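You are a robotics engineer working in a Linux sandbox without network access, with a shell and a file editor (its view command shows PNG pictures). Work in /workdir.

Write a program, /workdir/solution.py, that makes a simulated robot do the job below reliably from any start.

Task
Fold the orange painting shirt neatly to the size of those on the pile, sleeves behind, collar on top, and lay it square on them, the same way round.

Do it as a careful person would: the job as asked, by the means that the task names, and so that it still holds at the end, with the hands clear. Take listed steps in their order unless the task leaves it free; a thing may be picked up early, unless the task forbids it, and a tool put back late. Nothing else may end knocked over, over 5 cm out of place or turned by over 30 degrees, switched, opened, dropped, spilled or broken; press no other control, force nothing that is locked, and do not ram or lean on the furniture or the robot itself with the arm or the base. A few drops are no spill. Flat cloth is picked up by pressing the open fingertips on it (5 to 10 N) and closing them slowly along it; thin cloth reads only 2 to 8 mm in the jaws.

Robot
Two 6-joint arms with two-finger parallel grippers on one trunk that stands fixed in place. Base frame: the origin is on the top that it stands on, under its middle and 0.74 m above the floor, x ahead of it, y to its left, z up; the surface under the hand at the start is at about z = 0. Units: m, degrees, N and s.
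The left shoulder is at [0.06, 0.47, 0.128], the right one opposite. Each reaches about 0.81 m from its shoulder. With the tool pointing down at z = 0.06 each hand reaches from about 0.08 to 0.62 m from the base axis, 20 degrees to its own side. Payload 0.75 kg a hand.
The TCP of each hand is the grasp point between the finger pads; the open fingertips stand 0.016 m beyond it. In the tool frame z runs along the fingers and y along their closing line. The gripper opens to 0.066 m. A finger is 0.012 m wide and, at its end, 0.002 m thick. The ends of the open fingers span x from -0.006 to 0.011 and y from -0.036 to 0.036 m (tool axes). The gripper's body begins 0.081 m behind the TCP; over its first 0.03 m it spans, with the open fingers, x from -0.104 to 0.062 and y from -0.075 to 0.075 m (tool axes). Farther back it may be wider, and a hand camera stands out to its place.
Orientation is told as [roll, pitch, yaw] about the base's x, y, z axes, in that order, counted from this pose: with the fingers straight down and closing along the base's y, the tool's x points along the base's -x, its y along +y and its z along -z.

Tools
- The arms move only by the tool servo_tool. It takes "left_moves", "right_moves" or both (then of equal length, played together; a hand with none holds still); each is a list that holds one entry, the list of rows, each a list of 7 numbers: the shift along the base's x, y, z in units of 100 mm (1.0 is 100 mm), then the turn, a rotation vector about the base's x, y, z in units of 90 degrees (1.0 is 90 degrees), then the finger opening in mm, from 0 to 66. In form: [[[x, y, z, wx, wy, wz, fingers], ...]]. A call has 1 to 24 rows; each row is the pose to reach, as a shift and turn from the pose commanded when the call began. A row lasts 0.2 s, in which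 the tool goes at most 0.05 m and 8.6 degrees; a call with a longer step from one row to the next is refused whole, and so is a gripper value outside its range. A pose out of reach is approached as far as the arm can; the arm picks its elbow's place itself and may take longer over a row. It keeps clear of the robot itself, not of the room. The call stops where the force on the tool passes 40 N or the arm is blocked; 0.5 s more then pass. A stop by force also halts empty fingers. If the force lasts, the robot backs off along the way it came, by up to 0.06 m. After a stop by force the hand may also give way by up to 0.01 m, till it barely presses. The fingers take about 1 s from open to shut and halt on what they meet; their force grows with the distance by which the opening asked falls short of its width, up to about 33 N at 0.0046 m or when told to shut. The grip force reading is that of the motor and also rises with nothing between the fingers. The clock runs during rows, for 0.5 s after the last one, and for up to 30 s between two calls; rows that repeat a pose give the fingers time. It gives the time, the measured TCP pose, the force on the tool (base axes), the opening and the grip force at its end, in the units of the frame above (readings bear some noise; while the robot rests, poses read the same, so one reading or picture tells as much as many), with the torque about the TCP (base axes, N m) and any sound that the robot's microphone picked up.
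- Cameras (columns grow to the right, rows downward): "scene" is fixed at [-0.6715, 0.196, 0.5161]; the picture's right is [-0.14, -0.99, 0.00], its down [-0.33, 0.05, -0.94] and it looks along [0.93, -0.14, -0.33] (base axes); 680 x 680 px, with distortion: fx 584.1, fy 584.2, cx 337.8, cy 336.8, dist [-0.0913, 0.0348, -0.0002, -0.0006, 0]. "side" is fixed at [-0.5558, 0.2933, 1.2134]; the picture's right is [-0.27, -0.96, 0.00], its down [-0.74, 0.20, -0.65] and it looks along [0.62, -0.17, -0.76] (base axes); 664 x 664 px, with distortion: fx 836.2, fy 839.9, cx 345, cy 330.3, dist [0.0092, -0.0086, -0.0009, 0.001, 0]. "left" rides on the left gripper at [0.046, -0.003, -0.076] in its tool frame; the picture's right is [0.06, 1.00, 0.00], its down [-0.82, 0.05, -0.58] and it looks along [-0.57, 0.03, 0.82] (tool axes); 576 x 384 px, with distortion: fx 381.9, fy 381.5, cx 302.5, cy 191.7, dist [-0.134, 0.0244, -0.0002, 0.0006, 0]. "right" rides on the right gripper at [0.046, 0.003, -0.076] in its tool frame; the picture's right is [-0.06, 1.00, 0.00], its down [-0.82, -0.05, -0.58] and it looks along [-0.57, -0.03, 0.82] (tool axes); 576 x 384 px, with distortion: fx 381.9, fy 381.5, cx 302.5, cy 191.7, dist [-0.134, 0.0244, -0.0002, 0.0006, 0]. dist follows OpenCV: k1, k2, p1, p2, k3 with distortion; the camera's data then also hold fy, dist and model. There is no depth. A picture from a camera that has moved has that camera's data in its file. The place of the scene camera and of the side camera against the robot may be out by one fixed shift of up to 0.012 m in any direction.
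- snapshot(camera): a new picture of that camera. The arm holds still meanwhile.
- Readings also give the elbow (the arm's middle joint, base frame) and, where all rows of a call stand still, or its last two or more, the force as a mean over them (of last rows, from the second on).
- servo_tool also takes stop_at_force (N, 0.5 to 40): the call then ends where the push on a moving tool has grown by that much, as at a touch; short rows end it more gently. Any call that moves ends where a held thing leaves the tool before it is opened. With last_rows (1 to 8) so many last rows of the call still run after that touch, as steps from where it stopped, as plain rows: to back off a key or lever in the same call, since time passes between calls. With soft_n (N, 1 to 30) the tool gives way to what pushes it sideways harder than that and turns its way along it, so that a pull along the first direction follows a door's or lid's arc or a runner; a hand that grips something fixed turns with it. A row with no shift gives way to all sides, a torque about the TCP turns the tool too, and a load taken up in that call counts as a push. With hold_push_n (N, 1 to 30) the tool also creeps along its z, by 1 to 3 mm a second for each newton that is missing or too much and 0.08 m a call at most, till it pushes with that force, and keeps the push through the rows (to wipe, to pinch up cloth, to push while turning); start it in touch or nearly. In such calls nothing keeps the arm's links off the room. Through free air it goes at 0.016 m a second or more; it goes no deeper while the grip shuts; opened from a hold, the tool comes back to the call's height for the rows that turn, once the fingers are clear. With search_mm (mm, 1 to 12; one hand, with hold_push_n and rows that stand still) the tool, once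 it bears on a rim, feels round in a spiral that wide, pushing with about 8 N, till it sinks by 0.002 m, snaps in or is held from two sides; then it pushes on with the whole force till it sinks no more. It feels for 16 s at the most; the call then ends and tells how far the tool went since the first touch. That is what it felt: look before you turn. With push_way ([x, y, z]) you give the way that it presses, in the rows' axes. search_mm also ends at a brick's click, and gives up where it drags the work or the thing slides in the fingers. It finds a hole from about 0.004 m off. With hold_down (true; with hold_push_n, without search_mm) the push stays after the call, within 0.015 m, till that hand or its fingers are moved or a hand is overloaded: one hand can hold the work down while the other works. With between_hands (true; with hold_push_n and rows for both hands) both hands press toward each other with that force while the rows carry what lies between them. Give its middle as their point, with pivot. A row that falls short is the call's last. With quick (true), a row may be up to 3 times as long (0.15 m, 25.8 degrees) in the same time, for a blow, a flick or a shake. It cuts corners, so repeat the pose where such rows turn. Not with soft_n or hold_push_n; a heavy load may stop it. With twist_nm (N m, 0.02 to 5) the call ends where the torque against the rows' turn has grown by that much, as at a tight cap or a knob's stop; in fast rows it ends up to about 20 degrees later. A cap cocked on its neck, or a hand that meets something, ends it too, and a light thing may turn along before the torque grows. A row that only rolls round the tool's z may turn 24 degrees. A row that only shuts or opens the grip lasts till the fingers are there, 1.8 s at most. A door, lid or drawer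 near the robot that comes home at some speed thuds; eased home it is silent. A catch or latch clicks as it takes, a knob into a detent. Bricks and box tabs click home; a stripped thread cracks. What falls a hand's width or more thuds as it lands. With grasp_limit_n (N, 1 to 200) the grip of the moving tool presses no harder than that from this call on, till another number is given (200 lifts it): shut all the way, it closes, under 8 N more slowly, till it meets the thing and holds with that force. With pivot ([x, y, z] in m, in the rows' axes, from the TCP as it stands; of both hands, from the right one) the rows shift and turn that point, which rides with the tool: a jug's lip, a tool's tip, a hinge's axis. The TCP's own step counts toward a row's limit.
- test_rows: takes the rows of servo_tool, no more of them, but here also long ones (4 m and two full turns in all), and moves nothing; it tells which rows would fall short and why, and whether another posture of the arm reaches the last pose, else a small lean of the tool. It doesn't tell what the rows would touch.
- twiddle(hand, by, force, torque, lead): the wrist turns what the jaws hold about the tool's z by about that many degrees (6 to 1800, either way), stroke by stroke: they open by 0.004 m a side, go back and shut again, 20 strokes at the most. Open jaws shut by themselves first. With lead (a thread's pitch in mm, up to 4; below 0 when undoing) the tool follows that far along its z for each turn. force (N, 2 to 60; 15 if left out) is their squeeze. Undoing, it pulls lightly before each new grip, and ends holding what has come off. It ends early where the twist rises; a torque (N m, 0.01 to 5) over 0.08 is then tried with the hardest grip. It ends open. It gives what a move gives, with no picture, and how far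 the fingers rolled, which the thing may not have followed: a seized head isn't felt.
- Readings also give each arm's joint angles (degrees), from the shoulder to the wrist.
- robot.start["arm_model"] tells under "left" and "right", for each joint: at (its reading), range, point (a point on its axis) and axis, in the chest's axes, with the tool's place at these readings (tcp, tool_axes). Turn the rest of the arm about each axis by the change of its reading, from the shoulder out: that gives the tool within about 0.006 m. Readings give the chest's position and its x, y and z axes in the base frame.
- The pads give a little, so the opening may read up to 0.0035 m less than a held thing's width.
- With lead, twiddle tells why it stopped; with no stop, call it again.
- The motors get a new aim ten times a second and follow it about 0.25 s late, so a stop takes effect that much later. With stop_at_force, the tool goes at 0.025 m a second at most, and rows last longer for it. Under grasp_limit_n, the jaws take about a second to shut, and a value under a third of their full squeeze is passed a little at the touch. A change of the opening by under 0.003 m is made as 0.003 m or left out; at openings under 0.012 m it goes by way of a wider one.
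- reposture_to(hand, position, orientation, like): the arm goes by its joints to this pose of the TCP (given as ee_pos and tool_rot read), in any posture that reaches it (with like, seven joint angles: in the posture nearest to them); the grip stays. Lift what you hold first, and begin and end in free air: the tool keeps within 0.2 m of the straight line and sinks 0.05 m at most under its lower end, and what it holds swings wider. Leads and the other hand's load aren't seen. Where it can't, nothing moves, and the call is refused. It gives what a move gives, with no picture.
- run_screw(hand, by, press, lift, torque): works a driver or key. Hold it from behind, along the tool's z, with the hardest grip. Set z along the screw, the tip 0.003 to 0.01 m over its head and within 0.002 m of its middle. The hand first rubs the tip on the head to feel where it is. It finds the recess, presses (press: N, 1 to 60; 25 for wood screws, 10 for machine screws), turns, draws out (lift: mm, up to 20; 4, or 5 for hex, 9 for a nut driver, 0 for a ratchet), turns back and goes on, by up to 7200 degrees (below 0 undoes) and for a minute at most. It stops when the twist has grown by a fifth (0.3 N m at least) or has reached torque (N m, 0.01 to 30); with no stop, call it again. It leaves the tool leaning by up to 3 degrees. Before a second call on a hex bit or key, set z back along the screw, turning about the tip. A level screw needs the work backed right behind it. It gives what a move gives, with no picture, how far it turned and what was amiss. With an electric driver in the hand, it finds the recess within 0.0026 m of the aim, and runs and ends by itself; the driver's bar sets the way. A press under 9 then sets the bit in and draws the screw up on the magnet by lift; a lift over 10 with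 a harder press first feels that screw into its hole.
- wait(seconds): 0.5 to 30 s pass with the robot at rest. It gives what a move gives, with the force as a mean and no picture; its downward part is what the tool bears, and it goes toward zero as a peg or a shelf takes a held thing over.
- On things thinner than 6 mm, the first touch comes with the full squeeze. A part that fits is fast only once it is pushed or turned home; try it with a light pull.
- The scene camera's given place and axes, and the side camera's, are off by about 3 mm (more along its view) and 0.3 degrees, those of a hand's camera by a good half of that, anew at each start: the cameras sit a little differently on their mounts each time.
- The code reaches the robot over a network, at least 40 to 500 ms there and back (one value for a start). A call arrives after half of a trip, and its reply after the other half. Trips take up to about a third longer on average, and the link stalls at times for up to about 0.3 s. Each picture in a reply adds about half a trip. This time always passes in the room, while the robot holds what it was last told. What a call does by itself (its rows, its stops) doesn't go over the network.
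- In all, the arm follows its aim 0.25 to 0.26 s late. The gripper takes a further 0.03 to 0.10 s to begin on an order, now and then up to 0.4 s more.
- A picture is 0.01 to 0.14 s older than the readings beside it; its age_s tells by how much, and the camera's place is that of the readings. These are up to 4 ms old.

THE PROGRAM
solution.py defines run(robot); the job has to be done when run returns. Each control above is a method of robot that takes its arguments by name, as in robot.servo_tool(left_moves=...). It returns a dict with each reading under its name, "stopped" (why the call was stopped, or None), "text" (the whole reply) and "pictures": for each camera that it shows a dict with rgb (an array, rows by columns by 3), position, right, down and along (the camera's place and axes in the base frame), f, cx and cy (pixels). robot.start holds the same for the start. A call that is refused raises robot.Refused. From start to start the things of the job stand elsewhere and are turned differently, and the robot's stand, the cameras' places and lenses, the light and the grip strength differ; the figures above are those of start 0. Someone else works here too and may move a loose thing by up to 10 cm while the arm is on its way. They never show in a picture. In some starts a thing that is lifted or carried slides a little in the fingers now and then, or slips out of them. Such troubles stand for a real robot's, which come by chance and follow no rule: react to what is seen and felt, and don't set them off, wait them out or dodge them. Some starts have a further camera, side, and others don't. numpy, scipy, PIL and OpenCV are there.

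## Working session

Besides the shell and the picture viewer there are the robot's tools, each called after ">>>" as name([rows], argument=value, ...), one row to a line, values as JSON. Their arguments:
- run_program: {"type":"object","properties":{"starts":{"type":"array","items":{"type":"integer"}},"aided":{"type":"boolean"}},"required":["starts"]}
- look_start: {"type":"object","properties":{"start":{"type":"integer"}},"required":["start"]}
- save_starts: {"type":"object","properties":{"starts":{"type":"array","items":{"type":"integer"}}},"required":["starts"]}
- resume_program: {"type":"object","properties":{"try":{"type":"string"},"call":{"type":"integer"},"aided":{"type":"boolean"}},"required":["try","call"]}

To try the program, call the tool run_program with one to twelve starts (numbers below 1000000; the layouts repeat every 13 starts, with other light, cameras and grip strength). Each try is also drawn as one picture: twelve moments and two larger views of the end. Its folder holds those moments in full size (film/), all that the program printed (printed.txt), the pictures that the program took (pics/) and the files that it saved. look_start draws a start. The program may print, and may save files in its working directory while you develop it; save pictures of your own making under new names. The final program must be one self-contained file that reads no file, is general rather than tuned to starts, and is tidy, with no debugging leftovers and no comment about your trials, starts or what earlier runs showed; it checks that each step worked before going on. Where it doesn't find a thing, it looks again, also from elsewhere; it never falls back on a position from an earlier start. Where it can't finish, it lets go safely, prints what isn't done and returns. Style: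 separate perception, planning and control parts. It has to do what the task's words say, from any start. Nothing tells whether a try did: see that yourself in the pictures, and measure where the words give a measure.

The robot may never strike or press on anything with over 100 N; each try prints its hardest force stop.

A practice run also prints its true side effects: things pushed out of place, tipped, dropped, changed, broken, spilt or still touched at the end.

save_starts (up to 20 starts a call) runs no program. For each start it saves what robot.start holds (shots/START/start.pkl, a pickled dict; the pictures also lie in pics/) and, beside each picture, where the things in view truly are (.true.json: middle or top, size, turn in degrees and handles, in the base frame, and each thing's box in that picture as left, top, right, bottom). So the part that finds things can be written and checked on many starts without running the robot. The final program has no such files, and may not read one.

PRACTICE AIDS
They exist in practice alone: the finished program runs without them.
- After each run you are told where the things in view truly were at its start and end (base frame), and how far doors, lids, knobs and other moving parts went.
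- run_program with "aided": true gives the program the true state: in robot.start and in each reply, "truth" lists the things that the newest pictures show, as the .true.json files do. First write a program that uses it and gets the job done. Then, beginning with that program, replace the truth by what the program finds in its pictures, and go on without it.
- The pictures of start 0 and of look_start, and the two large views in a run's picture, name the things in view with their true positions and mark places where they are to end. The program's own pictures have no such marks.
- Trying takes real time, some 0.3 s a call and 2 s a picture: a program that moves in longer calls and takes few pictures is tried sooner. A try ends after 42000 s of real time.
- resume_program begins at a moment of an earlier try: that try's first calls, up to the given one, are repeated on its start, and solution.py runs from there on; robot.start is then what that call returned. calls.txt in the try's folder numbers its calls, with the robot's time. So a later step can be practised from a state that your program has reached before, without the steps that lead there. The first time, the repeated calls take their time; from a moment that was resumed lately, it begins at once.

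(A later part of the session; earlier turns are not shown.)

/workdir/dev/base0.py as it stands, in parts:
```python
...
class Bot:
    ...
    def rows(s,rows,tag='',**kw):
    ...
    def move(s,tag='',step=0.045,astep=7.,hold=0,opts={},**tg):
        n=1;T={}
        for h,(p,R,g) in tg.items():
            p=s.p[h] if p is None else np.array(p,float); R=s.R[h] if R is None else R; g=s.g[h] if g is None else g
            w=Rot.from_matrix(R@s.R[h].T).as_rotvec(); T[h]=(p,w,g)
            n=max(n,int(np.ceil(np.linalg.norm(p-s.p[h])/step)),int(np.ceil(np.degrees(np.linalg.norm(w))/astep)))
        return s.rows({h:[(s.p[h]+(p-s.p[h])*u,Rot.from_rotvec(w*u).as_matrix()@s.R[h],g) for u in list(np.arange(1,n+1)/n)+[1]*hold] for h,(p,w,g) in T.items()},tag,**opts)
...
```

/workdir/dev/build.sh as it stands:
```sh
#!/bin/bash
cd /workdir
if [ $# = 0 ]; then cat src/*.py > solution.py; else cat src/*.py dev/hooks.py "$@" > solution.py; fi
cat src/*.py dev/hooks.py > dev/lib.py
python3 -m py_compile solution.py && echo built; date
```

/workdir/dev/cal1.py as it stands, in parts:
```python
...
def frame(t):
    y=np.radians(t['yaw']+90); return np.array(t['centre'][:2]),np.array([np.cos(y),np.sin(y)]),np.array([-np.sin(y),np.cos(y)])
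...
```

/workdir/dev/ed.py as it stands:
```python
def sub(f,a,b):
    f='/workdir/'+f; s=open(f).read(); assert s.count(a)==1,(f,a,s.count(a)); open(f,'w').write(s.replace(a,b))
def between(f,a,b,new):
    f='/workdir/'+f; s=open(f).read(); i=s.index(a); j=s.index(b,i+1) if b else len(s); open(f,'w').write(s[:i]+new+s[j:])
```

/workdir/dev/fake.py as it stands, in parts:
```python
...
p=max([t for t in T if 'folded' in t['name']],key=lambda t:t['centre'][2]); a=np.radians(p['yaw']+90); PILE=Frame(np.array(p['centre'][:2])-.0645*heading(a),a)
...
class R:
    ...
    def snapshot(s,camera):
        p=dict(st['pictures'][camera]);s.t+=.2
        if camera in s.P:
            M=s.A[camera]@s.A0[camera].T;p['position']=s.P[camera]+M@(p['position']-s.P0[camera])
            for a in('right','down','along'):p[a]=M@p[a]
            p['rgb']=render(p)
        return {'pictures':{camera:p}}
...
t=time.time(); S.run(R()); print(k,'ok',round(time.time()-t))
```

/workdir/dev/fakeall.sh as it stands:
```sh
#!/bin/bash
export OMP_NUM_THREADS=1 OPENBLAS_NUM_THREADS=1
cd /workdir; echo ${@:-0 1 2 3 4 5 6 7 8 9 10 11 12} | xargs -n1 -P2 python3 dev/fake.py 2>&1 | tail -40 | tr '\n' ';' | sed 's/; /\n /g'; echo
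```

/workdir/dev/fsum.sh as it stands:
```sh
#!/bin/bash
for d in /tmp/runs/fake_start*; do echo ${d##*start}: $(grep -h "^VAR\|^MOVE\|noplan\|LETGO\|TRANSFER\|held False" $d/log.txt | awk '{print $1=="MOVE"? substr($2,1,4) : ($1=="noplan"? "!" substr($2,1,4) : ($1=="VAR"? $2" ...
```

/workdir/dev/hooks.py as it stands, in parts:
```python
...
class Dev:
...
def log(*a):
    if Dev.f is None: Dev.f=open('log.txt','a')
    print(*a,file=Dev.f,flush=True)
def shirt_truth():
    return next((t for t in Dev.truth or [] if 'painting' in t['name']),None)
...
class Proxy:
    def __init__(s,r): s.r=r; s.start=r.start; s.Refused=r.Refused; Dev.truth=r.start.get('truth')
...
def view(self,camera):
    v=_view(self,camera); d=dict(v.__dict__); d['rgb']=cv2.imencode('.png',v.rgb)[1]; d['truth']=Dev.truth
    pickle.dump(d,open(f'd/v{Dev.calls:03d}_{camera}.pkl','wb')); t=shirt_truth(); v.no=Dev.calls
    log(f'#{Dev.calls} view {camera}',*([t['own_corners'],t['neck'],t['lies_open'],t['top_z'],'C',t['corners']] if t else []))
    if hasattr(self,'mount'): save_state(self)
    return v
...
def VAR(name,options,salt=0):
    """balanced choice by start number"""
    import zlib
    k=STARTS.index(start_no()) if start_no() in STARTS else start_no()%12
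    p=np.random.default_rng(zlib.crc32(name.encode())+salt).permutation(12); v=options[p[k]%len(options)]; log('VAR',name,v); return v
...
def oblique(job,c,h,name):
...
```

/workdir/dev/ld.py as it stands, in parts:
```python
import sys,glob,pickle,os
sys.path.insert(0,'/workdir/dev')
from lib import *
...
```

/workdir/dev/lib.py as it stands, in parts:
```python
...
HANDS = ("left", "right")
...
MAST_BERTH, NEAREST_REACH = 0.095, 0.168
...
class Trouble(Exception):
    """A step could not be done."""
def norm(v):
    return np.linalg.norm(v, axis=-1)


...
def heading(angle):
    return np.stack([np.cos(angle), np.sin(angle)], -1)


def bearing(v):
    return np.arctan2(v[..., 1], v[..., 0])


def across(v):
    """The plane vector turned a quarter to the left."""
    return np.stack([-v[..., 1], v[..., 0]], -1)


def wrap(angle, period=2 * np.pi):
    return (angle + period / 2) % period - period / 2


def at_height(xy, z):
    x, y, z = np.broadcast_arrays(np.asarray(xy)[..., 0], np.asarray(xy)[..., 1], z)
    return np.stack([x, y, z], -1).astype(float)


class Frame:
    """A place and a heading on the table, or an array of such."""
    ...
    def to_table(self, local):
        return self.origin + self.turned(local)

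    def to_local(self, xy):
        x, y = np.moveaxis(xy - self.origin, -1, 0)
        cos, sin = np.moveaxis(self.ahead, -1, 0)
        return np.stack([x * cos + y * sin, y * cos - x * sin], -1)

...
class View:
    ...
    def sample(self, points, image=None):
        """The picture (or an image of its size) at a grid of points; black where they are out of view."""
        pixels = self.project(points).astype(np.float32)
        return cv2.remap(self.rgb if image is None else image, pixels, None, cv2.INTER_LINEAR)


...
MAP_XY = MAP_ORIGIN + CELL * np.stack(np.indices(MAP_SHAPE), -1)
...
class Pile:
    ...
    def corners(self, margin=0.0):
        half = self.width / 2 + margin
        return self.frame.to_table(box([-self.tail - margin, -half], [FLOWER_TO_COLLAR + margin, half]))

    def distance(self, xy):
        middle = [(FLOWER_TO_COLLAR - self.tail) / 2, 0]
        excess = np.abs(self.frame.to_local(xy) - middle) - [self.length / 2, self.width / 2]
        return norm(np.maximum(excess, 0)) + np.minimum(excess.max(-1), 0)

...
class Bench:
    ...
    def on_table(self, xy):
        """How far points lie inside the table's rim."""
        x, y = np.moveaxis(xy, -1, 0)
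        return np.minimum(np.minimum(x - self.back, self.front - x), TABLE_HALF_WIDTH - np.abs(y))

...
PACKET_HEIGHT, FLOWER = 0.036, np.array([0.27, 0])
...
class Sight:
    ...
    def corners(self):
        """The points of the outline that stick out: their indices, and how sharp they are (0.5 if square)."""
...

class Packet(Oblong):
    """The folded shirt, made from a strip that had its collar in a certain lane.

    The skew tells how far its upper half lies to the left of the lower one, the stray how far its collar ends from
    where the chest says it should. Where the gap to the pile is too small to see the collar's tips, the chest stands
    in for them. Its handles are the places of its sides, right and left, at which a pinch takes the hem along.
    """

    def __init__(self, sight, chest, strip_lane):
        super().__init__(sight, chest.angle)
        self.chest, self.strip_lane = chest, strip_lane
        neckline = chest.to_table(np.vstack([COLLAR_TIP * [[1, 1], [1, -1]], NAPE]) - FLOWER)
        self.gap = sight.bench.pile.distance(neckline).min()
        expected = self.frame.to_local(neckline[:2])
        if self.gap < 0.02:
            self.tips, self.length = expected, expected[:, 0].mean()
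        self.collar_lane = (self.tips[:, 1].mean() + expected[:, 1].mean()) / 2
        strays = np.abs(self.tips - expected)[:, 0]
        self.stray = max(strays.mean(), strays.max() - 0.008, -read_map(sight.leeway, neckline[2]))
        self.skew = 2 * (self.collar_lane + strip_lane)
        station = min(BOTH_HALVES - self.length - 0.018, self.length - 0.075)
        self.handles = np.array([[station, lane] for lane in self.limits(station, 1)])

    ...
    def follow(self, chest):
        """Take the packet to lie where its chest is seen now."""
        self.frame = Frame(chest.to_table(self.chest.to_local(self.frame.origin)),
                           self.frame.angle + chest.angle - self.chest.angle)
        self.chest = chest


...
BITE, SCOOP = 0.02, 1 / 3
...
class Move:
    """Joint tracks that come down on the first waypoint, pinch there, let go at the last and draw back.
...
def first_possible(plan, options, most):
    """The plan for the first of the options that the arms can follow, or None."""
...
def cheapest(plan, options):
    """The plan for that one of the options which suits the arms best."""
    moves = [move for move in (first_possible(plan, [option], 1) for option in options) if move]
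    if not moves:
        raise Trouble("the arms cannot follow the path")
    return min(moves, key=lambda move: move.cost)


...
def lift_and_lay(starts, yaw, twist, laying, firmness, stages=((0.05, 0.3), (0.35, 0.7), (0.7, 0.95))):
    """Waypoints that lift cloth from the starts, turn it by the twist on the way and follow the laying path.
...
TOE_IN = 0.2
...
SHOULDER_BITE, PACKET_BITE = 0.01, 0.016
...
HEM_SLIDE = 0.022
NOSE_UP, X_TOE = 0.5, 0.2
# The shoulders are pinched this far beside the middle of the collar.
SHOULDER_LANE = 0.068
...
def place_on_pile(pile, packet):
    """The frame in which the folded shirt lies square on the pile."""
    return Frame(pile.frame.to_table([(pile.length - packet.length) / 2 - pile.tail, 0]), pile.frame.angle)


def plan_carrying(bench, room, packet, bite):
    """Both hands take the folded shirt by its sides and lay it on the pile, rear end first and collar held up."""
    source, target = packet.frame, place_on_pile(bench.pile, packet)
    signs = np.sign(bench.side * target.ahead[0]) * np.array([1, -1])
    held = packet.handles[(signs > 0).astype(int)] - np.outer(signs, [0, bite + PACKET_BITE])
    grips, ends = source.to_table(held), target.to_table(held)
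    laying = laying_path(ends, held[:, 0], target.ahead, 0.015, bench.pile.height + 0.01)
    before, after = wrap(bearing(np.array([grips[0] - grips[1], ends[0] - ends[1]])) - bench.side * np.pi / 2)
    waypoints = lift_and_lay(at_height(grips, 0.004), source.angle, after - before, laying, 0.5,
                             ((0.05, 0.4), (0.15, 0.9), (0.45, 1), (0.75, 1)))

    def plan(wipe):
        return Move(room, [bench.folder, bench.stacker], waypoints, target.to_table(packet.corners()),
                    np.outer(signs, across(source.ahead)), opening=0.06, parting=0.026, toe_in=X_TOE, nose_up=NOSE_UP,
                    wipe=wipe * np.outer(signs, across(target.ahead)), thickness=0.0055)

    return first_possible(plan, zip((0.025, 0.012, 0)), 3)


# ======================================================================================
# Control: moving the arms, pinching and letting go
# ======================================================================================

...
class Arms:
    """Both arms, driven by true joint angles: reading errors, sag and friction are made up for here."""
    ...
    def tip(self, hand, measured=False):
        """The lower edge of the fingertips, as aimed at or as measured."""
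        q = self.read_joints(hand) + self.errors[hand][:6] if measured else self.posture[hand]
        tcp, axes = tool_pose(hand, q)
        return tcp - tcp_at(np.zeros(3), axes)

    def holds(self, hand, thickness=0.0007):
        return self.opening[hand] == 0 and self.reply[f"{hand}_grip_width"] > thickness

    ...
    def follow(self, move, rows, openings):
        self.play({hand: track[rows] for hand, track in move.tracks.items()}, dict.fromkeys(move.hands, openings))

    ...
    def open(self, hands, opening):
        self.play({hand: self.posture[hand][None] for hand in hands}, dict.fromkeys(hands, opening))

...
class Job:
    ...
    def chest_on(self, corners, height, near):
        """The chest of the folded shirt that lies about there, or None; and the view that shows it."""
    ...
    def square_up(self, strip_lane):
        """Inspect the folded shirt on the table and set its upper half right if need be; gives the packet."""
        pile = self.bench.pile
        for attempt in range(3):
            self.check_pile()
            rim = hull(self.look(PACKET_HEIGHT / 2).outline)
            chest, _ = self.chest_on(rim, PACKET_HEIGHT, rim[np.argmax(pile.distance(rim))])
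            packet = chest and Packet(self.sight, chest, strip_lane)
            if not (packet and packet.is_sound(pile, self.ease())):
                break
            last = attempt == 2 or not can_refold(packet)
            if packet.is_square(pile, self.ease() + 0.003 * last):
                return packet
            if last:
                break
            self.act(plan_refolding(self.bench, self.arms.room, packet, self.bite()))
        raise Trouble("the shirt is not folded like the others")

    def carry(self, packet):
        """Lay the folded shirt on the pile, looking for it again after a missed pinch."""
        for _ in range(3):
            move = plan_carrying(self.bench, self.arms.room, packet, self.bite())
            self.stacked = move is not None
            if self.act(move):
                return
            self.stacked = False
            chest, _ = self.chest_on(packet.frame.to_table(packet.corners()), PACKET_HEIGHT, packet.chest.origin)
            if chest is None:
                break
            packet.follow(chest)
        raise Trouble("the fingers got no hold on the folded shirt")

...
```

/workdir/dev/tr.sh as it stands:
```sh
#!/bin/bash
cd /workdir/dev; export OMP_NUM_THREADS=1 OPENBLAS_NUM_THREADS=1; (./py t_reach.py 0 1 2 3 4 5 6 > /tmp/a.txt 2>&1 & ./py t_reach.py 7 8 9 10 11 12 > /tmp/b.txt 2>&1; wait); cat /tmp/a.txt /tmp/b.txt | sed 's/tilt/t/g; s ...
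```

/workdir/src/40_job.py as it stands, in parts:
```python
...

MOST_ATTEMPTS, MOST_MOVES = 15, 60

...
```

```bash
cd /workdir/dev; cat > /tmp/e.py <<'EOF'
import sys; sys.path.insert(0,'/workdir/dev')
from ed import *
G,S,B,SH,R,M,F,C,J=['src/'+x+'.py' for x in '00_geometry 10_seeing 12_bench 14_shirt 20_reach 25_moves 27_folds 30_control 40_job'.split()]
sub(SH,'class Packet(Oblong):','''def neck_seam(view, chest, height):
    """How clearly the dark seam shows that runs round the front of the collar."""
    rays = np.arange(0.035, 0.095, 0.001)[:, None] * heading(np.radians(np.arange(100, 261)))[:, None]
    shade = np.log(view.sample(at_height(chest.to_table([0.165, 0] + rays), height))[..., 0] + 5.0)
    shade = cv2.GaussianBlur(shade, (0, 0), 0.6, sigmaY=1.5)
    grooves = np.clip(np.minimum(shade[:, :-6], shade[:, 6:]) - shade[:, 3:-3], -0.03, 0.1)
    best = grooves[0]
    for row in grooves[1:]:
        best = row + ndimage.grey_dilation(best, structure=[-0.04, 0, -0.04])
    return best.max() / len(grooves)


class Packet(Oblong):''')
sub(SH,'''    def __init__(self, sight, chest, strip_lane):
        super().__init__(sight, chest.angle)
        self.chest, self.strip_lane = chest, strip_lane
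''','''    def __init__(self, sight, chest, view, strip_lane):
        super().__init__(sight, chest.angle)
        self.chest, self.strip_lane, self.seam = chest, strip_lane, neck_seam(view, chest, PACKET_HEIGHT / 2)
''')
sub(SH,'self.length - 0.018, self.length - 0.075)','self.length - 0.02, self.length - 0.065)')
sub(J,'''            chest, _ = self.chest_on(rim, PACKET_HEIGHT, rim[np.argmax(pile.distance(rim))])
            packet = chest and Packet(self.sight, chest, strip_lane)''','''            chest, view = self.chest_on(rim, PACKET_HEIGHT, rim[np.argmax(pile.distance(rim))])
            packet = chest and Packet(self.sight, chest, view, strip_lane)''')
sub(J,'''        if chest is None:
            raise Trouble("the shirt came open on the pile")
''','''        if chest is None or neck_seam(view, chest, pile.height + PACKET_HEIGHT / 2) < 0.58 * packet.seam:
            raise Trouble("its chest and collar do not show on the pile")
''')
between(F,'def plan_carrying(',None,'''def plan_carrying(bench, room, packet, bite):
    """Both hands take the folded shirt by its sides and lay it on the pile, rear end first. They end by sinking
    straight down, so that the drooping collar is not pushed along."""
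    source, target = packet.frame, place_on_pile(bench.pile, packet)
    signs = np.sign(bench.side * target.ahead[0]) * np.array([1, -1])
    held = packet.handles[(signs > 0).astype(int)] - np.outer(signs, [0, bite + PACKET_BITE]) - [2 * (bite - BITE), 0]
    grips, ends = source.to_table(held), target.to_table(held)
    curve = held[0, 0] * np.array([[1.07, 1.25], [0.88, 0.94], [0.47, 0.7], [0.23, 0.5], [0.07, 0.31], [0, 0.125]])
    laying = np.array([at_height(ends - lag * target.ahead, bench.pile.height + rise) for lag, rise in curve])
    before, after = wrap(bearing(np.array([grips[0] - grips[1], ends[0] - ends[1]])) - bench.side * np.pi / 2)
    waypoints = lift_and_lay(at_height(grips, 0.004), source.angle, after - before, laying, 0.5,
                             ((0.05, 0.4), (0.15, 0.9), (0.45, 1), (0.75, 1)))

    def plan(wipe, toe_in):
        return Move(room, [bench.folder, bench.stacker], waypoints, target.to_table(packet.corners()),
                    np.outer(signs, across(source.ahead)), opening=0.06, parting=0.026, toe_in=toe_in, nose_up=NOSE_UP,
                    wipe=wipe * np.outer(signs, across(target.ahead)), thickness=0.0055)

    return first_possible(lambda wipe: cheapest(plan, [(wipe, TOE_IN), (wipe, 2 * TOE_IN)]), zip((0.025, 0.012, 0)), 3)


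''')
sub(F,'NOSE_UP, X_TOE = 0.5, 0.2\n','NOSE_UP = 0.4\n')
EOF
python3 /tmp/e.py; cat > x9.py <<'EOF'
LIMIT=9500
STARTS=[78,79,80,81,82,83,84,85,86,87,88,90]
_stack=Job.stack
def stack(self,*a):
    try: _stack(self,*a)
    except Trouble:
        if self.stacked and not any(self.arms.holds(h) for h in HANDS):
            with contextlib.suppress(Trouble): oblique(self,self.bench.pile.corners().mean(0),self.bench.pile.height+.02,'obBAD')
        raise
    pile=self.bench.pile; log('STACKED',self.moves,shirt_truth())
    try: oblique(self,pile.corners().mean(0),pile.height+.02,'ob')
    except Trouble as e: log('dev trouble',e)
    if time.time()-Dev.t0<LIMIT-3500: self.moves=0; raise Trouble('again')
Job.stack=stack
_fin=Arms.finish
def fin(self,move):
    if move.name=='carrying' and 'fake' not in os.getcwd():
        f=Frame(move.ends.mean(0),move.rows[-1,0,3])
        for r in (move.release-9,move.release-6,move.release-3,move.release-1):
            self.follow(move,np.r_[move.pause+1:r+1],0); move.pause=r
            cam='side' if 'side' in self.robot.start['pictures'] else 'scene'
            self.robot.snapshot(camera=cam); v=self.view(move.hands[0]); cv2.imwrite(f'm{Dev.calls:03d}_air.jpg',v.rgb[...,::-1]); t=shirt_truth()
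            loc=lambda P:np.round(1e3*np.c_[f.to_local(np.atleast_2d(P)[:,:2]),np.atleast_2d(P)[:,2]-self.room.pile.height]).astype(int).tolist()
            if t: log('AIR',loc([self.tip(h,True) for h in move.hands]),'neck',loc(t['neck']),'C',loc(t['corners']),'own',loc(t['own_corners']))
    _fin(self,move)
Arms.finish=fin
_ns=neck_seam
def neck_seam(*a): r=_ns(*a); log('SEAM',round(r,3)); return r
_run2=run
def run(robot):
    global NOSE_UP
    NOSE_UP=VAR('nose',[0,.45,.45])
    _run2(robot)
EOF
./build.sh dev/x9.py; cat fake.py | head -80; cat > p_.py <<'EOF'
from ld import *
data=pickle.load(open('/tmp/piled2.pkl','rb'))
print([(k,round(float(neck_seam(v,c,p.height+.018)/neck_seam(v0,c0,.018)),2)) for run,k,v,c,v0,c0,p in data])
EOF
./py p_.py; rm -rf /tmp/runs/fake*; time LIMIT=100 ./fakeall.sh 0 5; ./fsum.sh 0
```

```text
built
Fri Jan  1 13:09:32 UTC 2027
"""kinematic stand-in for the robot with painted pictures and scripted cloth, to catch crashes before a run"""
import sys,os,pickle,json,numpy as np,shutil,cv2,glob,time
from scipy.spatial.transform import Rotation as Ro
k=int(sys.argv[1]); st=pickle.load(open(f'/workdir/shots/{k}/start.pkl','rb')); T=[t for f in glob.glob(f'/workdir/shots/{k}/pics/*.true.json')+glob.glob(f'/workdir/shots/{k+13}/pics/*.true.json') for t in json.load(open(f))['things']]
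d=f'/tmp/runs/fake_start{k}'; shutil.rmtree(d,ignore_errors=True); os.makedirs(d); os.chdir(d)
sys.path.insert(0,'/workdir'); import solution as S
from solution import Frame,box,heading,norm,at_height
p=max([t for t in T if 'folded' in t['name']],key=lambda t:t['centre'][2]); a=np.radians(p['yaw']+90); PILE=Frame(np.array(p['centre'][:2])-.0645*heading(a),a)
heap=np.array([t for t in T if 'painting' in t['name']][0]['centre'][:2]); side=-np.sign(p['centre'][1])
front={1:.6,7:.59,2:.455,5:.4,6:.47,11:.46,12:.4}.get(k%13,.645)
def fill(im,P,c): cv2.fillPoly(im,[np.int32((S.to_cells(P)[:,::-1]*2+.5)*8)],c,cv2.LINE_AA,3)
OR=(190,95,55,255)
def flower(im,f,cut=-.056):
    fill(im,f.to_table(box([cut,-.06],[.056,.06])),(225,220,205,255)); t=np.arange(16)*np.pi/8
    fill(im,f.to_table(heading(t)*np.tile([.047,.027],8)[:,None]),(80,85,158,255)); fill(im,f.to_table(heading(t)*.011),(230,170,40,255))
base=np.full((980,1320,4),(195,195,185,255),np.uint8)
fill(base,box([front,-1],[1,1]),(150,143,140,255) if side>0 else (60,58,55,255)); fill(base,box([-1,-1],[front-.7,1]),(150,143,140,255) if side<0 else (60,58,55,255))
top=np.zeros_like(base); fill(top,PILE.to_table(box([-.04,-.092],[.173,.092])),OR); flower(top,PILE,-.04)
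class W: last=None; im=None; frame=None; folds=[]; n=0; h=.036
def world():
    m=getattr(S.Dev,'last',None); now=getattr(S.Dev,'now',None)
    if now is not None and now.hem is not None and R.mid:
        im=base.copy(); fill(im,Frame(now.hem.to_table([.012,.02]),now.hem.angle-.06).to_table(box([0,-.085],[.25,.085])),OR); return im
    if W.im is not None and m is W.last: return W.im
    W.last=m; W.im=im=base.copy()
    def paint(lie): im[cv2.resize((lie.depth(S.MAP_XY)>0).astype(np.uint8),None,fx=2,fy=2)>0]=OR
    if m is None: t=np.arange(9)*.7; fill(im,heap+heading(t+k)*np.array([.13,.09,.1,.08,.11,.09,.1,.11,.08])[:,None],OR)
    elif m.name=='drawing_out':
        o=m.outcome; f=Frame((o[1]+o[2])/2,S.bearing(o[1]-o[0])); fill(im,f.to_table([[.01,0],[-.15,.07],[-.38,.06],[-.46,0],[-.36,-.07],[-.15,-.07]]),OR)
    elif m.name=='stretching':
        A,B=m.waypoints[-1][:,:2]; n=S.unit((A+B)/2-m.outcome.mean(0)); sg=np.sign(S.across(A-B)@n)
        n=sg*S.unit(S.across(A-B)); h,c=S.HEM_CORNER*[1,-sg],S.CUFF_TOP*[1,sg]; ang=S.bearing(A-B)-S.bearing(c-h); paint(S.Lie(Frame(Frame(B,ang).to_table(-h),ang),[Frame(A+.006*n,S.bearing(n))]))
    elif m.name=='spreading':
        o=m.outcome; W.frame=Frame((o[0]+o[-1])/2,S.bearing(o[8]-(o[0]+o[-1])/2)); W.folds=[]; paint(S.Lie(W.frame)); W.n+=1
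        if W.n==1: flower(im,Frame(W.frame.to_table([.267,0]),W.frame.angle))
    elif m.name=='side_fold':
        sg=np.sign(W.frame.to_local(m.waypoints[0][0,:2])[1]); W.folds.append(S.side_fold(S.Lie(W.frame),sg,.19)); paint(S.Lie(W.frame,W.folds))
    elif m.name=='towing':
        sh=(m.waypoints[-1]-m.waypoints[0])[0,:2]; im[cv2.resize((S.Lie(W.frame,W.folds).depth(S.MAP_XY-sh)>0).astype(np.uint8),None,fx=2,fy=2)>0]=OR
    elif m.name[:4] in('half','refo'):
        if m.name[0]=='h': o=m.outcome; W.f=Frame((o[1]+o[2])/2,S.bearing(o[0]-o[1]))
        d=.064 if m.name[0]=='r' else .09; f=Frame(W.f.to_table([.056,0]),W.f.angle); fill(im,f.to_table([[-d,-.094],[.14,-.094],[.17,-.052],[.157,0],[.17,.052],[.14,.094],[-d,.094]]),OR); flower(im,f)
    else: W.h=.07
    return im
RAYS={}
def render(p):
    key=p['rgb'].shape
    if key not in RAYS:
        px=np.stack(np.meshgrid(np.arange(key[1]),np.arange(key[0])),-1).reshape(-1,1,2).astype(np.float32)
        u=cv2.undistortPoints(px,np.array([[p['f'],0,p['cx']],[0,p['fy'],p['cy']],[0,0,1]]),np.array(p['dist'],float)); RAYS[key]=at_height(u.reshape(*key[:2],2),1)
    r=RAYS[key]@np.array([p['right'],p['down'],p['along']]); c=np.array(p['position']); w=world()
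    def at(im,z): return cv2.remap(im,np.float32(S.to_cells(c+r*((z-c[2])/np.minimum(r[...,2:],-1e-3)))[...,::-1]*2+.5),None,cv2.INTER_LINEAR,borderMode=cv2.BORDER_REPLICATE)
    a,b=at(w,.002),at(top,W.h); return np.where(b[...,3:]>250,b[...,:3],a[...,:3])
class R:
    start=st; Refused=ValueError; t=0; mid=False
    P={h:np.array(st[h+'_ee_pos']) for h in S.HANDS}; A={h:Ro.from_euler('xyz',st[h+'_tool_rot'],degrees=True).as_matrix()@S.TOOL_DOWN for h in S.HANDS}
    P0=dict(P);A0=dict(A);last={k:v for k,v in st.items() if k!='pictures'}; rng=np.random.default_rng(k)
    def servo_tool(s,**k):
        o=dict(s.last); o['stopped']=None; cut=None
        shut=[h for h in S.HANDS if h+'_moves' in k and k[h+'_moves'][0][0][6]==0 and o[h+'_grip_width']>0]
        if shut and s.rng.random()<float(os.environ.get('SLIP',0)): cut=1+s.rng.integers(sum(r[6]==0 for r in k[shut[0]+'_moves'][0]))
        for h in S.HANDS:
            if h+'_moves' in k:
                r=np.array(k[h+'_moves'][0]);n=len(r);assert n<=24 and np.isfinite(r).all() and 0<=r[:,6].min() and r[:,6].max()<=66
                z=np.vstack([np.zeros(7),r]); f=3 if k.get('quick') else 1; Q=Ro.from_rotvec(z[:,3:6]*np.pi/2)
                assert norm(np.diff(z[:,:3],axis=0)).max()<=.5*f and (Q[1:]*Q[:-1].inv()).magnitude().max()<np.radians(8.6*f)
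                r=r[:cut]; s.P[h]=s.P[h]+r[-1,:3]/10; s.A[h]=Ro.from_rotvec(r[-1,3:6]*np.pi/2).as_matrix()@s.A[h]
                q=S.joints_for(h,s.P[h],s.A[h])[0]
                o[h+'_ee_pos']=s.P[h];o[h+'_tool_rot']=Ro.from_matrix(s.A[h]@S.TOOL_DOWN).as_euler('xyz',degrees=True);o[h+'_grip_width']=max(r[-1,6]/1e3,.006)
        if cut: o['stopped']='slip'; o[shut[s.rng.integers(len(shut))]+'_grip_width']=0.
        R.mid=all(k[h+'_moves'][0][-1][6]==0 for h in S.HANDS if h+'_moves' in k)
        s.t+=n*.2+.8;o['clock']=s.t;s.last=o;return o
    def reposture_to(s,hand,position,**k): s.P[hand]=np.array(position); s.last={**s.last,hand+'_ee_pos':s.P[hand]}; return s.last
    def snapshot(s,camera):
        p=dict(st['pictures'][camera]);s.t+=.2
        if camera in s.P:
            M=s.A[camera]@s.A0[camera].T;p['position']=s.P[camera]+M@(p['position']-s.P0[camera])
            for a in('right','down','along'):p[a]=M@p[a]
            p['rgb']=render(p)
        return {'pictures':{camera:p}}
[(33, 0.94), (39, 0.9), (42, 0.95), (45, 0.83), (50, 0.92), (52, 1.01), (53, 0.8), (54, 1.03), (55, 0.75), (58, 1.08), (59, 0.69), (62, 0.96), (67, 0.32), (69, 0.81), (72, 1.09), (74, 1.05)]
The shirt lies on the pile.;0 ok 85;Not done: the shirt is not folded and on the pile, as the shirt was not found.;5 ok 133;
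0: nose=0.45 draw draw stre spre spre side side towi !half half refo carr [ the shirt does not lie square on the pile] clea !draw !draw draw draw stre spre side side towi !half half refo carr
5: nose=0.45 draw draw stre spre spre side side towi !half half refo carr [ the shirt does not lie square on the pile] clea [ the shirt was not found] [ the shirt was not found] [ the shirt was not found] [ the shirt was not found] !draw !draw !draw !draw [ the shirt is out of reach] [ the shirt was not found] [ the shirt was not found] [ the shirt was not found] [ the shirt was not found] [ the shirt was not found] [ t
real	2m13.714s
user	3m7.930s
sys	0m24.096s
```

```bash
cd /workdir/dev; grep -h "^TOP\|^PITCH" /tmp/runs/fake_start*/log.txt; rm -rf /tmp/runs/fake*; time SLIP=.3 LIMIT=100 ./fakeall.sh 1 12; ./fsum.sh 0 900; grep -h -A7 "^LETGO" /tmp/runs/fake_start12/log.txt | cut -c1-120 | head -40
```

```text
PITCH cost 3.27 | l (p-23 t11 w0) (p11 t14 w6) (p11 t13 w4) | r (p10 t11 w0) (p41 t13 w3) (p41 t13 w3)
TOP overhang 0.004 shift [-0.0201  0.0091] turn -0.1 gaps 0.022
PITCH cost 3.27 | l (p-23 t11 w0) (p6 t15 w6) (p6 t14 w4) | r (p10 t11 w0) (p39 t13 w3) (p41 t13 w3)
TOP overhang 0.003 shift [-0.0152  0.0096] turn 0.1 gaps 0.017
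PITCH cost 3.77 | r (p-5 t23 w-0) (p-3 t53 w-2) (p9 t42 w-4) | l (p-14 t23 w0) (p1 t18 w15) (p-10 t-6 w39)
TOP overhang 0.002 shift [-0.0184 -0.005 ] turn 0.2 gaps 0.02
Not done: the shirt is not folded and on the pile, as a move was cut short (slip).;12 ok 69;Not done: the shirt is not folded and on the pile, as a move was cut short (slip).;1 ok 89;
1: nose=0.45 draw [ a move was cut short (slip)] draw draw [ a move was cut short (slip)] draw draw stre [ a move was cut short (slip)] draw [ a move was cut short (slip)] draw draw [ a move was cut short (slip)] draw [ a move was cut short (slip)] draw draw [ a move was cut short (slip)] draw [ a move was cut short (slip)] draw draw [ a move was cut short (slip)] draw draw [ a move was cut short (slip)] draw draw [ a move was cut short (slip)] draw [ a move was cut short (slip)] draw [ a move was cut short (slip)] draw draw [ a move was cut short (slip)] draw [ a move was cut short (slip)]
12: nose=0.45 draw [ a move was cut short (slip)] draw [ a move was cut short (slip)] draw [ a move was cut short (slip)] draw [ a move was cut short (slip)] draw [ a move was cut short (slip)] draw [ a move was cut short (slip)] draw [ a move was cut short (slip)] draw draw [ a move was cut short (slip)] draw [ a move was cut short (slip)] draw draw [ a move was cut short (slip)] draw draw [ a move was cut short (slip)] draw [ a move was cut short (slip)] draw [ a move was cut short (slip)] draw [ a move was cut short (slip)] draw [ a move was cut short (slip)]
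LETGO solution.Trouble: a move was cut short (slip)
#50 t=57.0 r=14 l n=1 tip [0.207 0.4   0.342] err [-1.9  1.8 -1.3] q [ 25 -42 100   0 105 152] F [-0.6, -0.3, 0.0] w 66.
#51 t=58.0 r=14 r n=1 tip [ 0.231 -0.122  0.43 ] err [0. 0. 0.] q [ 66   0  50  -4 102  34] F [0.5, 0.4, -0.6] w 30.0 0.
#52 t=60.0 r=15 l n=6q tip [0.107 0.194 0.456] err [ 0.1 -2.6  0.8] q [ 66 -21  68  19 103 152] F [-0.6, -0.3, 0.0] w 66
#52 t=60.0 r=15 r n=6q tip [ 0.204 -0.401  0.341] err [-2.3 -0.8 -1.3] q [ 25 -42 100   0 105  34] F [0.5, 0.4, -0.6] w 
#53 view left
#54 t=62.0 r=15 l n=5q tip [0.207 0.4   0.342] err [-1.9  1.8 -1.3] q [ 25 -42 100   0 105 152] F [-0.6, -0.3, 0.0] w 66
#54 t=62.0 r=15 r n=5q tip [ 0.237 -0.2    0.335] err [ 0.7  1.4 -0. ] q [ 35  -3  77  37 112  84] F [0.5, 0.4, -0.6] w 
--
LETGO solution.Trouble: a move was cut short (slip)
#61 t=74.4 r=18 l n=1 tip [0.207 0.4   0.342] err [-1.9  1.8 -1.3] q [ 25 -42 100   0 105 152] F [-0.6, -0.3, 0.0] w 66.
#62 t=75.4 r=18 r n=1 tip [ 0.237 -0.131  0.417] err [0. 0. 0.] q [ 64   1  50  -4 105  33] F [0.5, 0.4, -0.6] w 30.0 0.
#63 t=77.2 r=18 l n=5q tip [0.107 0.194 0.456] err [ 0.1 -2.6  0.8] q [ 66 -21  68  19 103 152] F [-0.6, -0.3, 0.0] w 66
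#63 t=77.2 r=18 r n=5q tip [ 0.204 -0.402  0.341] err [-1.5 -0.4 -1. ] q [ 25 -42 100   0 105  33] F [0.5, 0.4, -0.6] w 
#64 view left
#65 t=79.2 r=19 l n=5q tip [0.207 0.4   0.342] err [-1.9  1.8 -1.3] q [ 25 -42 100   0 105 152] F [-0.6, -0.3, 0.0] w 66
#65 t=79.2 r=19 r n=5q tip [ 0.237 -0.2    0.335] err [ 0.7  1.4 -0. ] q [ 35  -3  77  37 112  84] F [0.5, 0.4, -0.6] w 
--
LETGO solution.Trouble: a move was cut short (slip)
#72 t=91.6 r=21 l n=1 tip [0.207 0.4   0.342] err [-1.9  1.8 -1.3] q [ 25 -42 100   0 105 152] F [-0.6, -0.3, 0.0] w 66.
#73 t=92.6 r=21 r n=1 tip [ 0.275 -0.18   0.295] err [0. 0. 0.] q [ 54   3  71  -1 106  38] F [0.5, 0.4, -0.6] w 30.0 0.
#74 t=94.4 r=21 l n=5q tip [0.107 0.194 0.456] err [ 0.1 -2.6  0.8] q [ 66 -21  68  19 103 152] F [-0.6, -0.3, 0.0] w 66
#74 t=94.4 r=21 r n=5q tip [ 0.204 -0.401  0.342] err [-1.4 -0.3 -1. ] q [ 25 -42 100   0 105  38] F [0.5, 0.4, -0.6] w 
#75 view left
#76 t=96.4 r=22 l n=5q tip [0.207 0.4   0.342] err [-1.9  1.8 -1.3] q [ 25 -42 100   0 105 152] F [-0.6, -0.3, 0.0] w 66
#76 t=96.4 r=22 r n=5q tip [ 0.237 -0.2    0.335] err [ 0.7  1.4 -0. ] q [ 35  -3  77  37 112  84] F [0.5, 0.4, -0.6] w 
--
LETGO solution.Trouble: a move was cut short (slip)
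#83 t=108.8 r=24 l n=1 tip [0.207 0.4   0.342] err [-1.9  1.8 -1.3] q [ 25 -42 100   0 105 152] F [-0.6, -0.3, 0.0] w 66
#84 t=109.8 r=24 r n=1 tip [ 0.298 -0.215  0.209] err [0. 0. 0.] q [47 -2 93  0 88 56] F [0.5, 0.4, -0.6] w 30.0 0.0  
#85 t=111.6 r=24 l n=5q tip [0.107 0.194 0.456] err [ 0.1 -2.6  0.8] q [ 66 -21  68  19 103 152] F [-0.6, -0.3, 0.0] w 6
#85 t=111.6 r=24 r n=5q tip [ 0.205 -0.401  0.342] err [-2.2 -1.2 -1.3] q [ 25 -42 100   0 105  56] F [0.5, 0.4, -0.6] w
#86 view left
#87 t=113.6 r=25 l n=5q tip [0.207 0.4   0.342] err [-1.9  1.8 -1.3] q [ 25 -42 100   0 105 152] F [-0.6, -0.3, 0.0] w 6
#87 t=113.6 r=25 r n=5q tip [ 0.229 -0.166  0.464] err [1.4 2.  0.6] q [ 32 -10  67  52  98 129] F [0.5, 0.4, -0.6] w 66
--
LETGO solution.Trouble: a move was cut short (slip)
#95 t=131.0 r=27 l n=1 tip [0.207 0.4   0.342] err [-1.9  1.8 -1.3] q [ 25 -42 100   0 105 152] F [-0.6, -0.3, 0.0] w 66
#96 t=132.0 r=27 r n=1 tip [ 0.198 -0.077  0.501] err [0. 0. 0.] q [73 -4 49 -6 85 47] F [0.5, 0.4, -0.6] w 30.0 0.0  
#97 t=134.0 r=28 l n=6q tip [0.107 0.194 0.456] err [ 0.1 -2.6  0.8] q [ 66 -21  68  19 103 152] F [-0.6, -0.3, 0.0] w 6
real	1m30.121s
user	2m7.797s
sys	0m24.442s
```

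```bash
cd /workdir/dev; grep -h -A24 "^MOVE stre" /tmp/runs/fake_start1/log.txt | cut -c1-140 | sed -n 8,22p; sed -i 's/MOST_ATTEMPTS, MOST_MOVES = 15, 60/MOST_ATTEMPTS, MOST_MOVES = 20, 60/' ../src/40_job.py; ./build.sh dev/x9.py; ./tr.sh | grep -o "^[0-9]* lay\|carry.*clear" | paste - -; awk 'length>120{print FILENAME": "FNR}' ../src/*.py
```

```text
#109 t=196.2 r=31 l n=19 tip [0.264 0.335 0.25 ] err [0. 0. 0.] q [ 34 -22 105   0  96 -66] F [-1.0, -0.2, 0.9] w 0.0 0.1 slip 
#109 t=196.2 r=31 r n=19 tip [ 0.187 -0.089  0.251] err [0. 0. 0.] q [71  5 76  1 93 -9] F [0.3, -0.4, -0.2] w 6.0 0.0 slip 
LETGO solution.Trouble: a move was cut short (slip)
#110 t=197.2 r=31 l n=1 tip [0.264 0.335 0.25 ] err [0. 0. 0.] q [ 34 -22 105   0  96 -66] F [-1.0, -0.2, 0.9] w 30.0 0.1  
#111 t=199.0 r=31 l n=5q tip [0.205 0.403 0.341] err [-1.6  0.9  3.2] q [ 25 -42 100   0 105   0] F [-1.0, -0.2, 0.9] w 30.0 0.1  
#112 t=202.6 r=31 r n=14 tip [ 0.206 -0.009  0.426] err [0. 0. 0.] q [72  5 52  1 79 -8] F [0.3, -0.4, -0.2] w 0.0 0.0 slip 
#113 t=203.6 r=31 r n=1 tip [ 0.206 -0.009  0.426] err [0. 0. 0.] q [72  5 52  1 79 -8] F [0.3, -0.4, -0.2] w 30.0 0.0  
#114 t=206.2 r=31 l n=9q tip [0.205 0.403 0.341] err [-1.6  0.9  3.2] q [ 25 -42 100   0 105   0] F [-1.0, -0.2, 0.9] w 66.0 0.1  
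#114 t=206.2 r=31 r n=9q tip [ 0.123 -0.27   0.455] err [ 0.7 -2.6 -0.7] q [ 106  -28   73  -35  114 -139] F [0.3, -0.4, -0.2] w 66.0 0.0  
#115 view right
#116 t=208.6 r=32 l n=7q tip [0.247 0.194 0.456] err [ 0.6 -1.5 -0.3] q [ 36  -4  51  34 112 131] F [-1.0, -0.2, 0.9] w 66.0 0.1  
#116 t=208.6 r=32 r n=7q tip [ 0.208 -0.402  0.342] err [-1.4 -0.3 -1. ] q [  25  -42  100    0  105 -139] F [0.3, -0.4, -0.2] w 66.0 0.0  
#117 view left
STATE opened misfit 47.5 lack 184 share 0.32 print 0 flanks [(55, -1), (56, -1), (59, -1)]
MOVE drawing_out 0.02 43 from [[0.204, -0.032, 0.004]] to [[0.32, 0.5, 0.02]]
built
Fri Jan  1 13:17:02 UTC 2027
0 lay	carry 2.77 | l (p-17 t11 w0) (p8 t14 w7) (p8 t13 w4) | r (p15 t11 w0) (p38 t13 w2) (p38 t13 w2)  clear
1 lay	carry 3.28 | l (p-6 t11 w0) (p17 t30 w-8) (p17 t28 w-7) | r (p-22 t13 w-3) (p-12 t9 w5) (p-29 t-8 w20)  clear
2 lay	carry 3.03 | r (p-13 t23 w-0) (p16 t37 w-8) (p17 t30 w-7) | l (p-5 t23 w0) (p17 t24 w5) (p17 t24 w5)  clear
3 lay	carry 3.33 | l (p4 t11 w-0) (p5 t61 w-12) (p10 t53 w-12) | r (p-26 t7 w10) (p18 t12 w2) (p18 t12 w2)  clear
4 lay	carry 3.09 | l (p-16 t11 w0) (p28 t23 w-6) (p33 t29 w-9) | r (p15 t11 w0) (p40 t17 w12) (p30 t13 w5)  clear
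5 lay	carry 4.03 | r (p-13 t23 w-0) (p-6 t52 w-0) (p6 t41 w-3) | l (p-10 t23 w-0) (p66 t-5 w-16) (p57 t-32 w-38)  clear
6 lay	carry 3.31 | r (p-17 t23 w-0) (p8 t49 w-9) (p13 t39 w-8) | l (p-5 t23 w0) (p22 t24 w5) (p27 t25 w5)  clear
7 lay	carry 2.89 | l (p-12 t11 w0) (p11 t32 w-7) (p13 t25 w-5) | r (p20 t11 w0) (p13 t12 w2) (p3 t13 w-4)  clear
8 lay	carry 3.05 | l (p2 t11 w-0) (p23 t48 w-13) (p25 t45 w-12) | r (p-22 t12 w-1) (p22 t12 w-4) (p26 t11 w-10)  clear
9 lay	carry 3.75 | l (p-1 t11 w-0) (p37 t43 w-14) (p41 t48 w-17) | r (p-27 t13 w-3) (p11 t12 w2) (p2 t11 w2)  clear
10 lay	carry 2.39 | l (p-12 t11 w0) (p0 t45 w-6) (p6 t35 w-6) | r (p10 t13 w10) (p23 t12 w2) (p23 t12 w2)  clear
11 lay	carry 4.11 | r (p-18 t23 w-0) (p17 t24 w-5) (p17 t24 w-5) | l (p-18 t23 w0) (p22 t24 w5) (p22 t24 w5)  clear
12 lay	carry 3.59 | r (p-0 t23 w-0) (p7 t43 w-4) (p17 t32 w-5) | l (p-12 t23 w-0) (p63 t-12 w-23) (p60 t-22 w-31)  clear
../src/14_shirt.py: 101
../src/27_folds.py: 44
```

```bash
cd /workdir; ls runs | tail -3; sed -n 98,103p src/14_shirt.py; sed -n 36,45p src/27_folds.py
```

```text
022_start75
022_start76
022_start77
    def grip_at(self, corner):
        """Where to pinch a corner: a frame just inside it that heads out of the cloth."""
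        middle = MAP_XY[self.cloth & (norm(MAP_XY - corner) < 0.03)].mean(0)
        free = MAP_XY[(self.depth > 0.004) & (self.bench.on_table(MAP_XY) > 0.026) & (norm(MAP_XY) > MAST_BERTH + 0.005)]
        return Frame(free[np.argmin(norm(free - middle))], bearing(corner - middle))

def plan_lengthwise(room, frame, stages, outward, wipe, outcome, **manner):
    """Both hands pinch an end of the cloth side by side and go through stages: their two places in the frame, a shift
    along it and a height."""
    firmness = np.r_[3, np.ones(len(stages) - 2), 3]
    waypoints = [waypoint(at_height(frame.to_table(places + [shift, 0]), height), frame.angle + np.pi / 2, firm)
                 for (places, shift, height), firm in zip(stages, firmness)]
    toe_in = TOE_IN + 3 * max(0.13 - np.ptp(stages[0][0][:, 1]), 0)
    return cheapest(lambda *hands: Move(room, hands, waypoints, frame.to_table(outcome), outward * frame.ahead,
                                        wipe=wipe * frame.ahead, toe_in=toe_in, **manner), itertools.permutations(HANDS))
```

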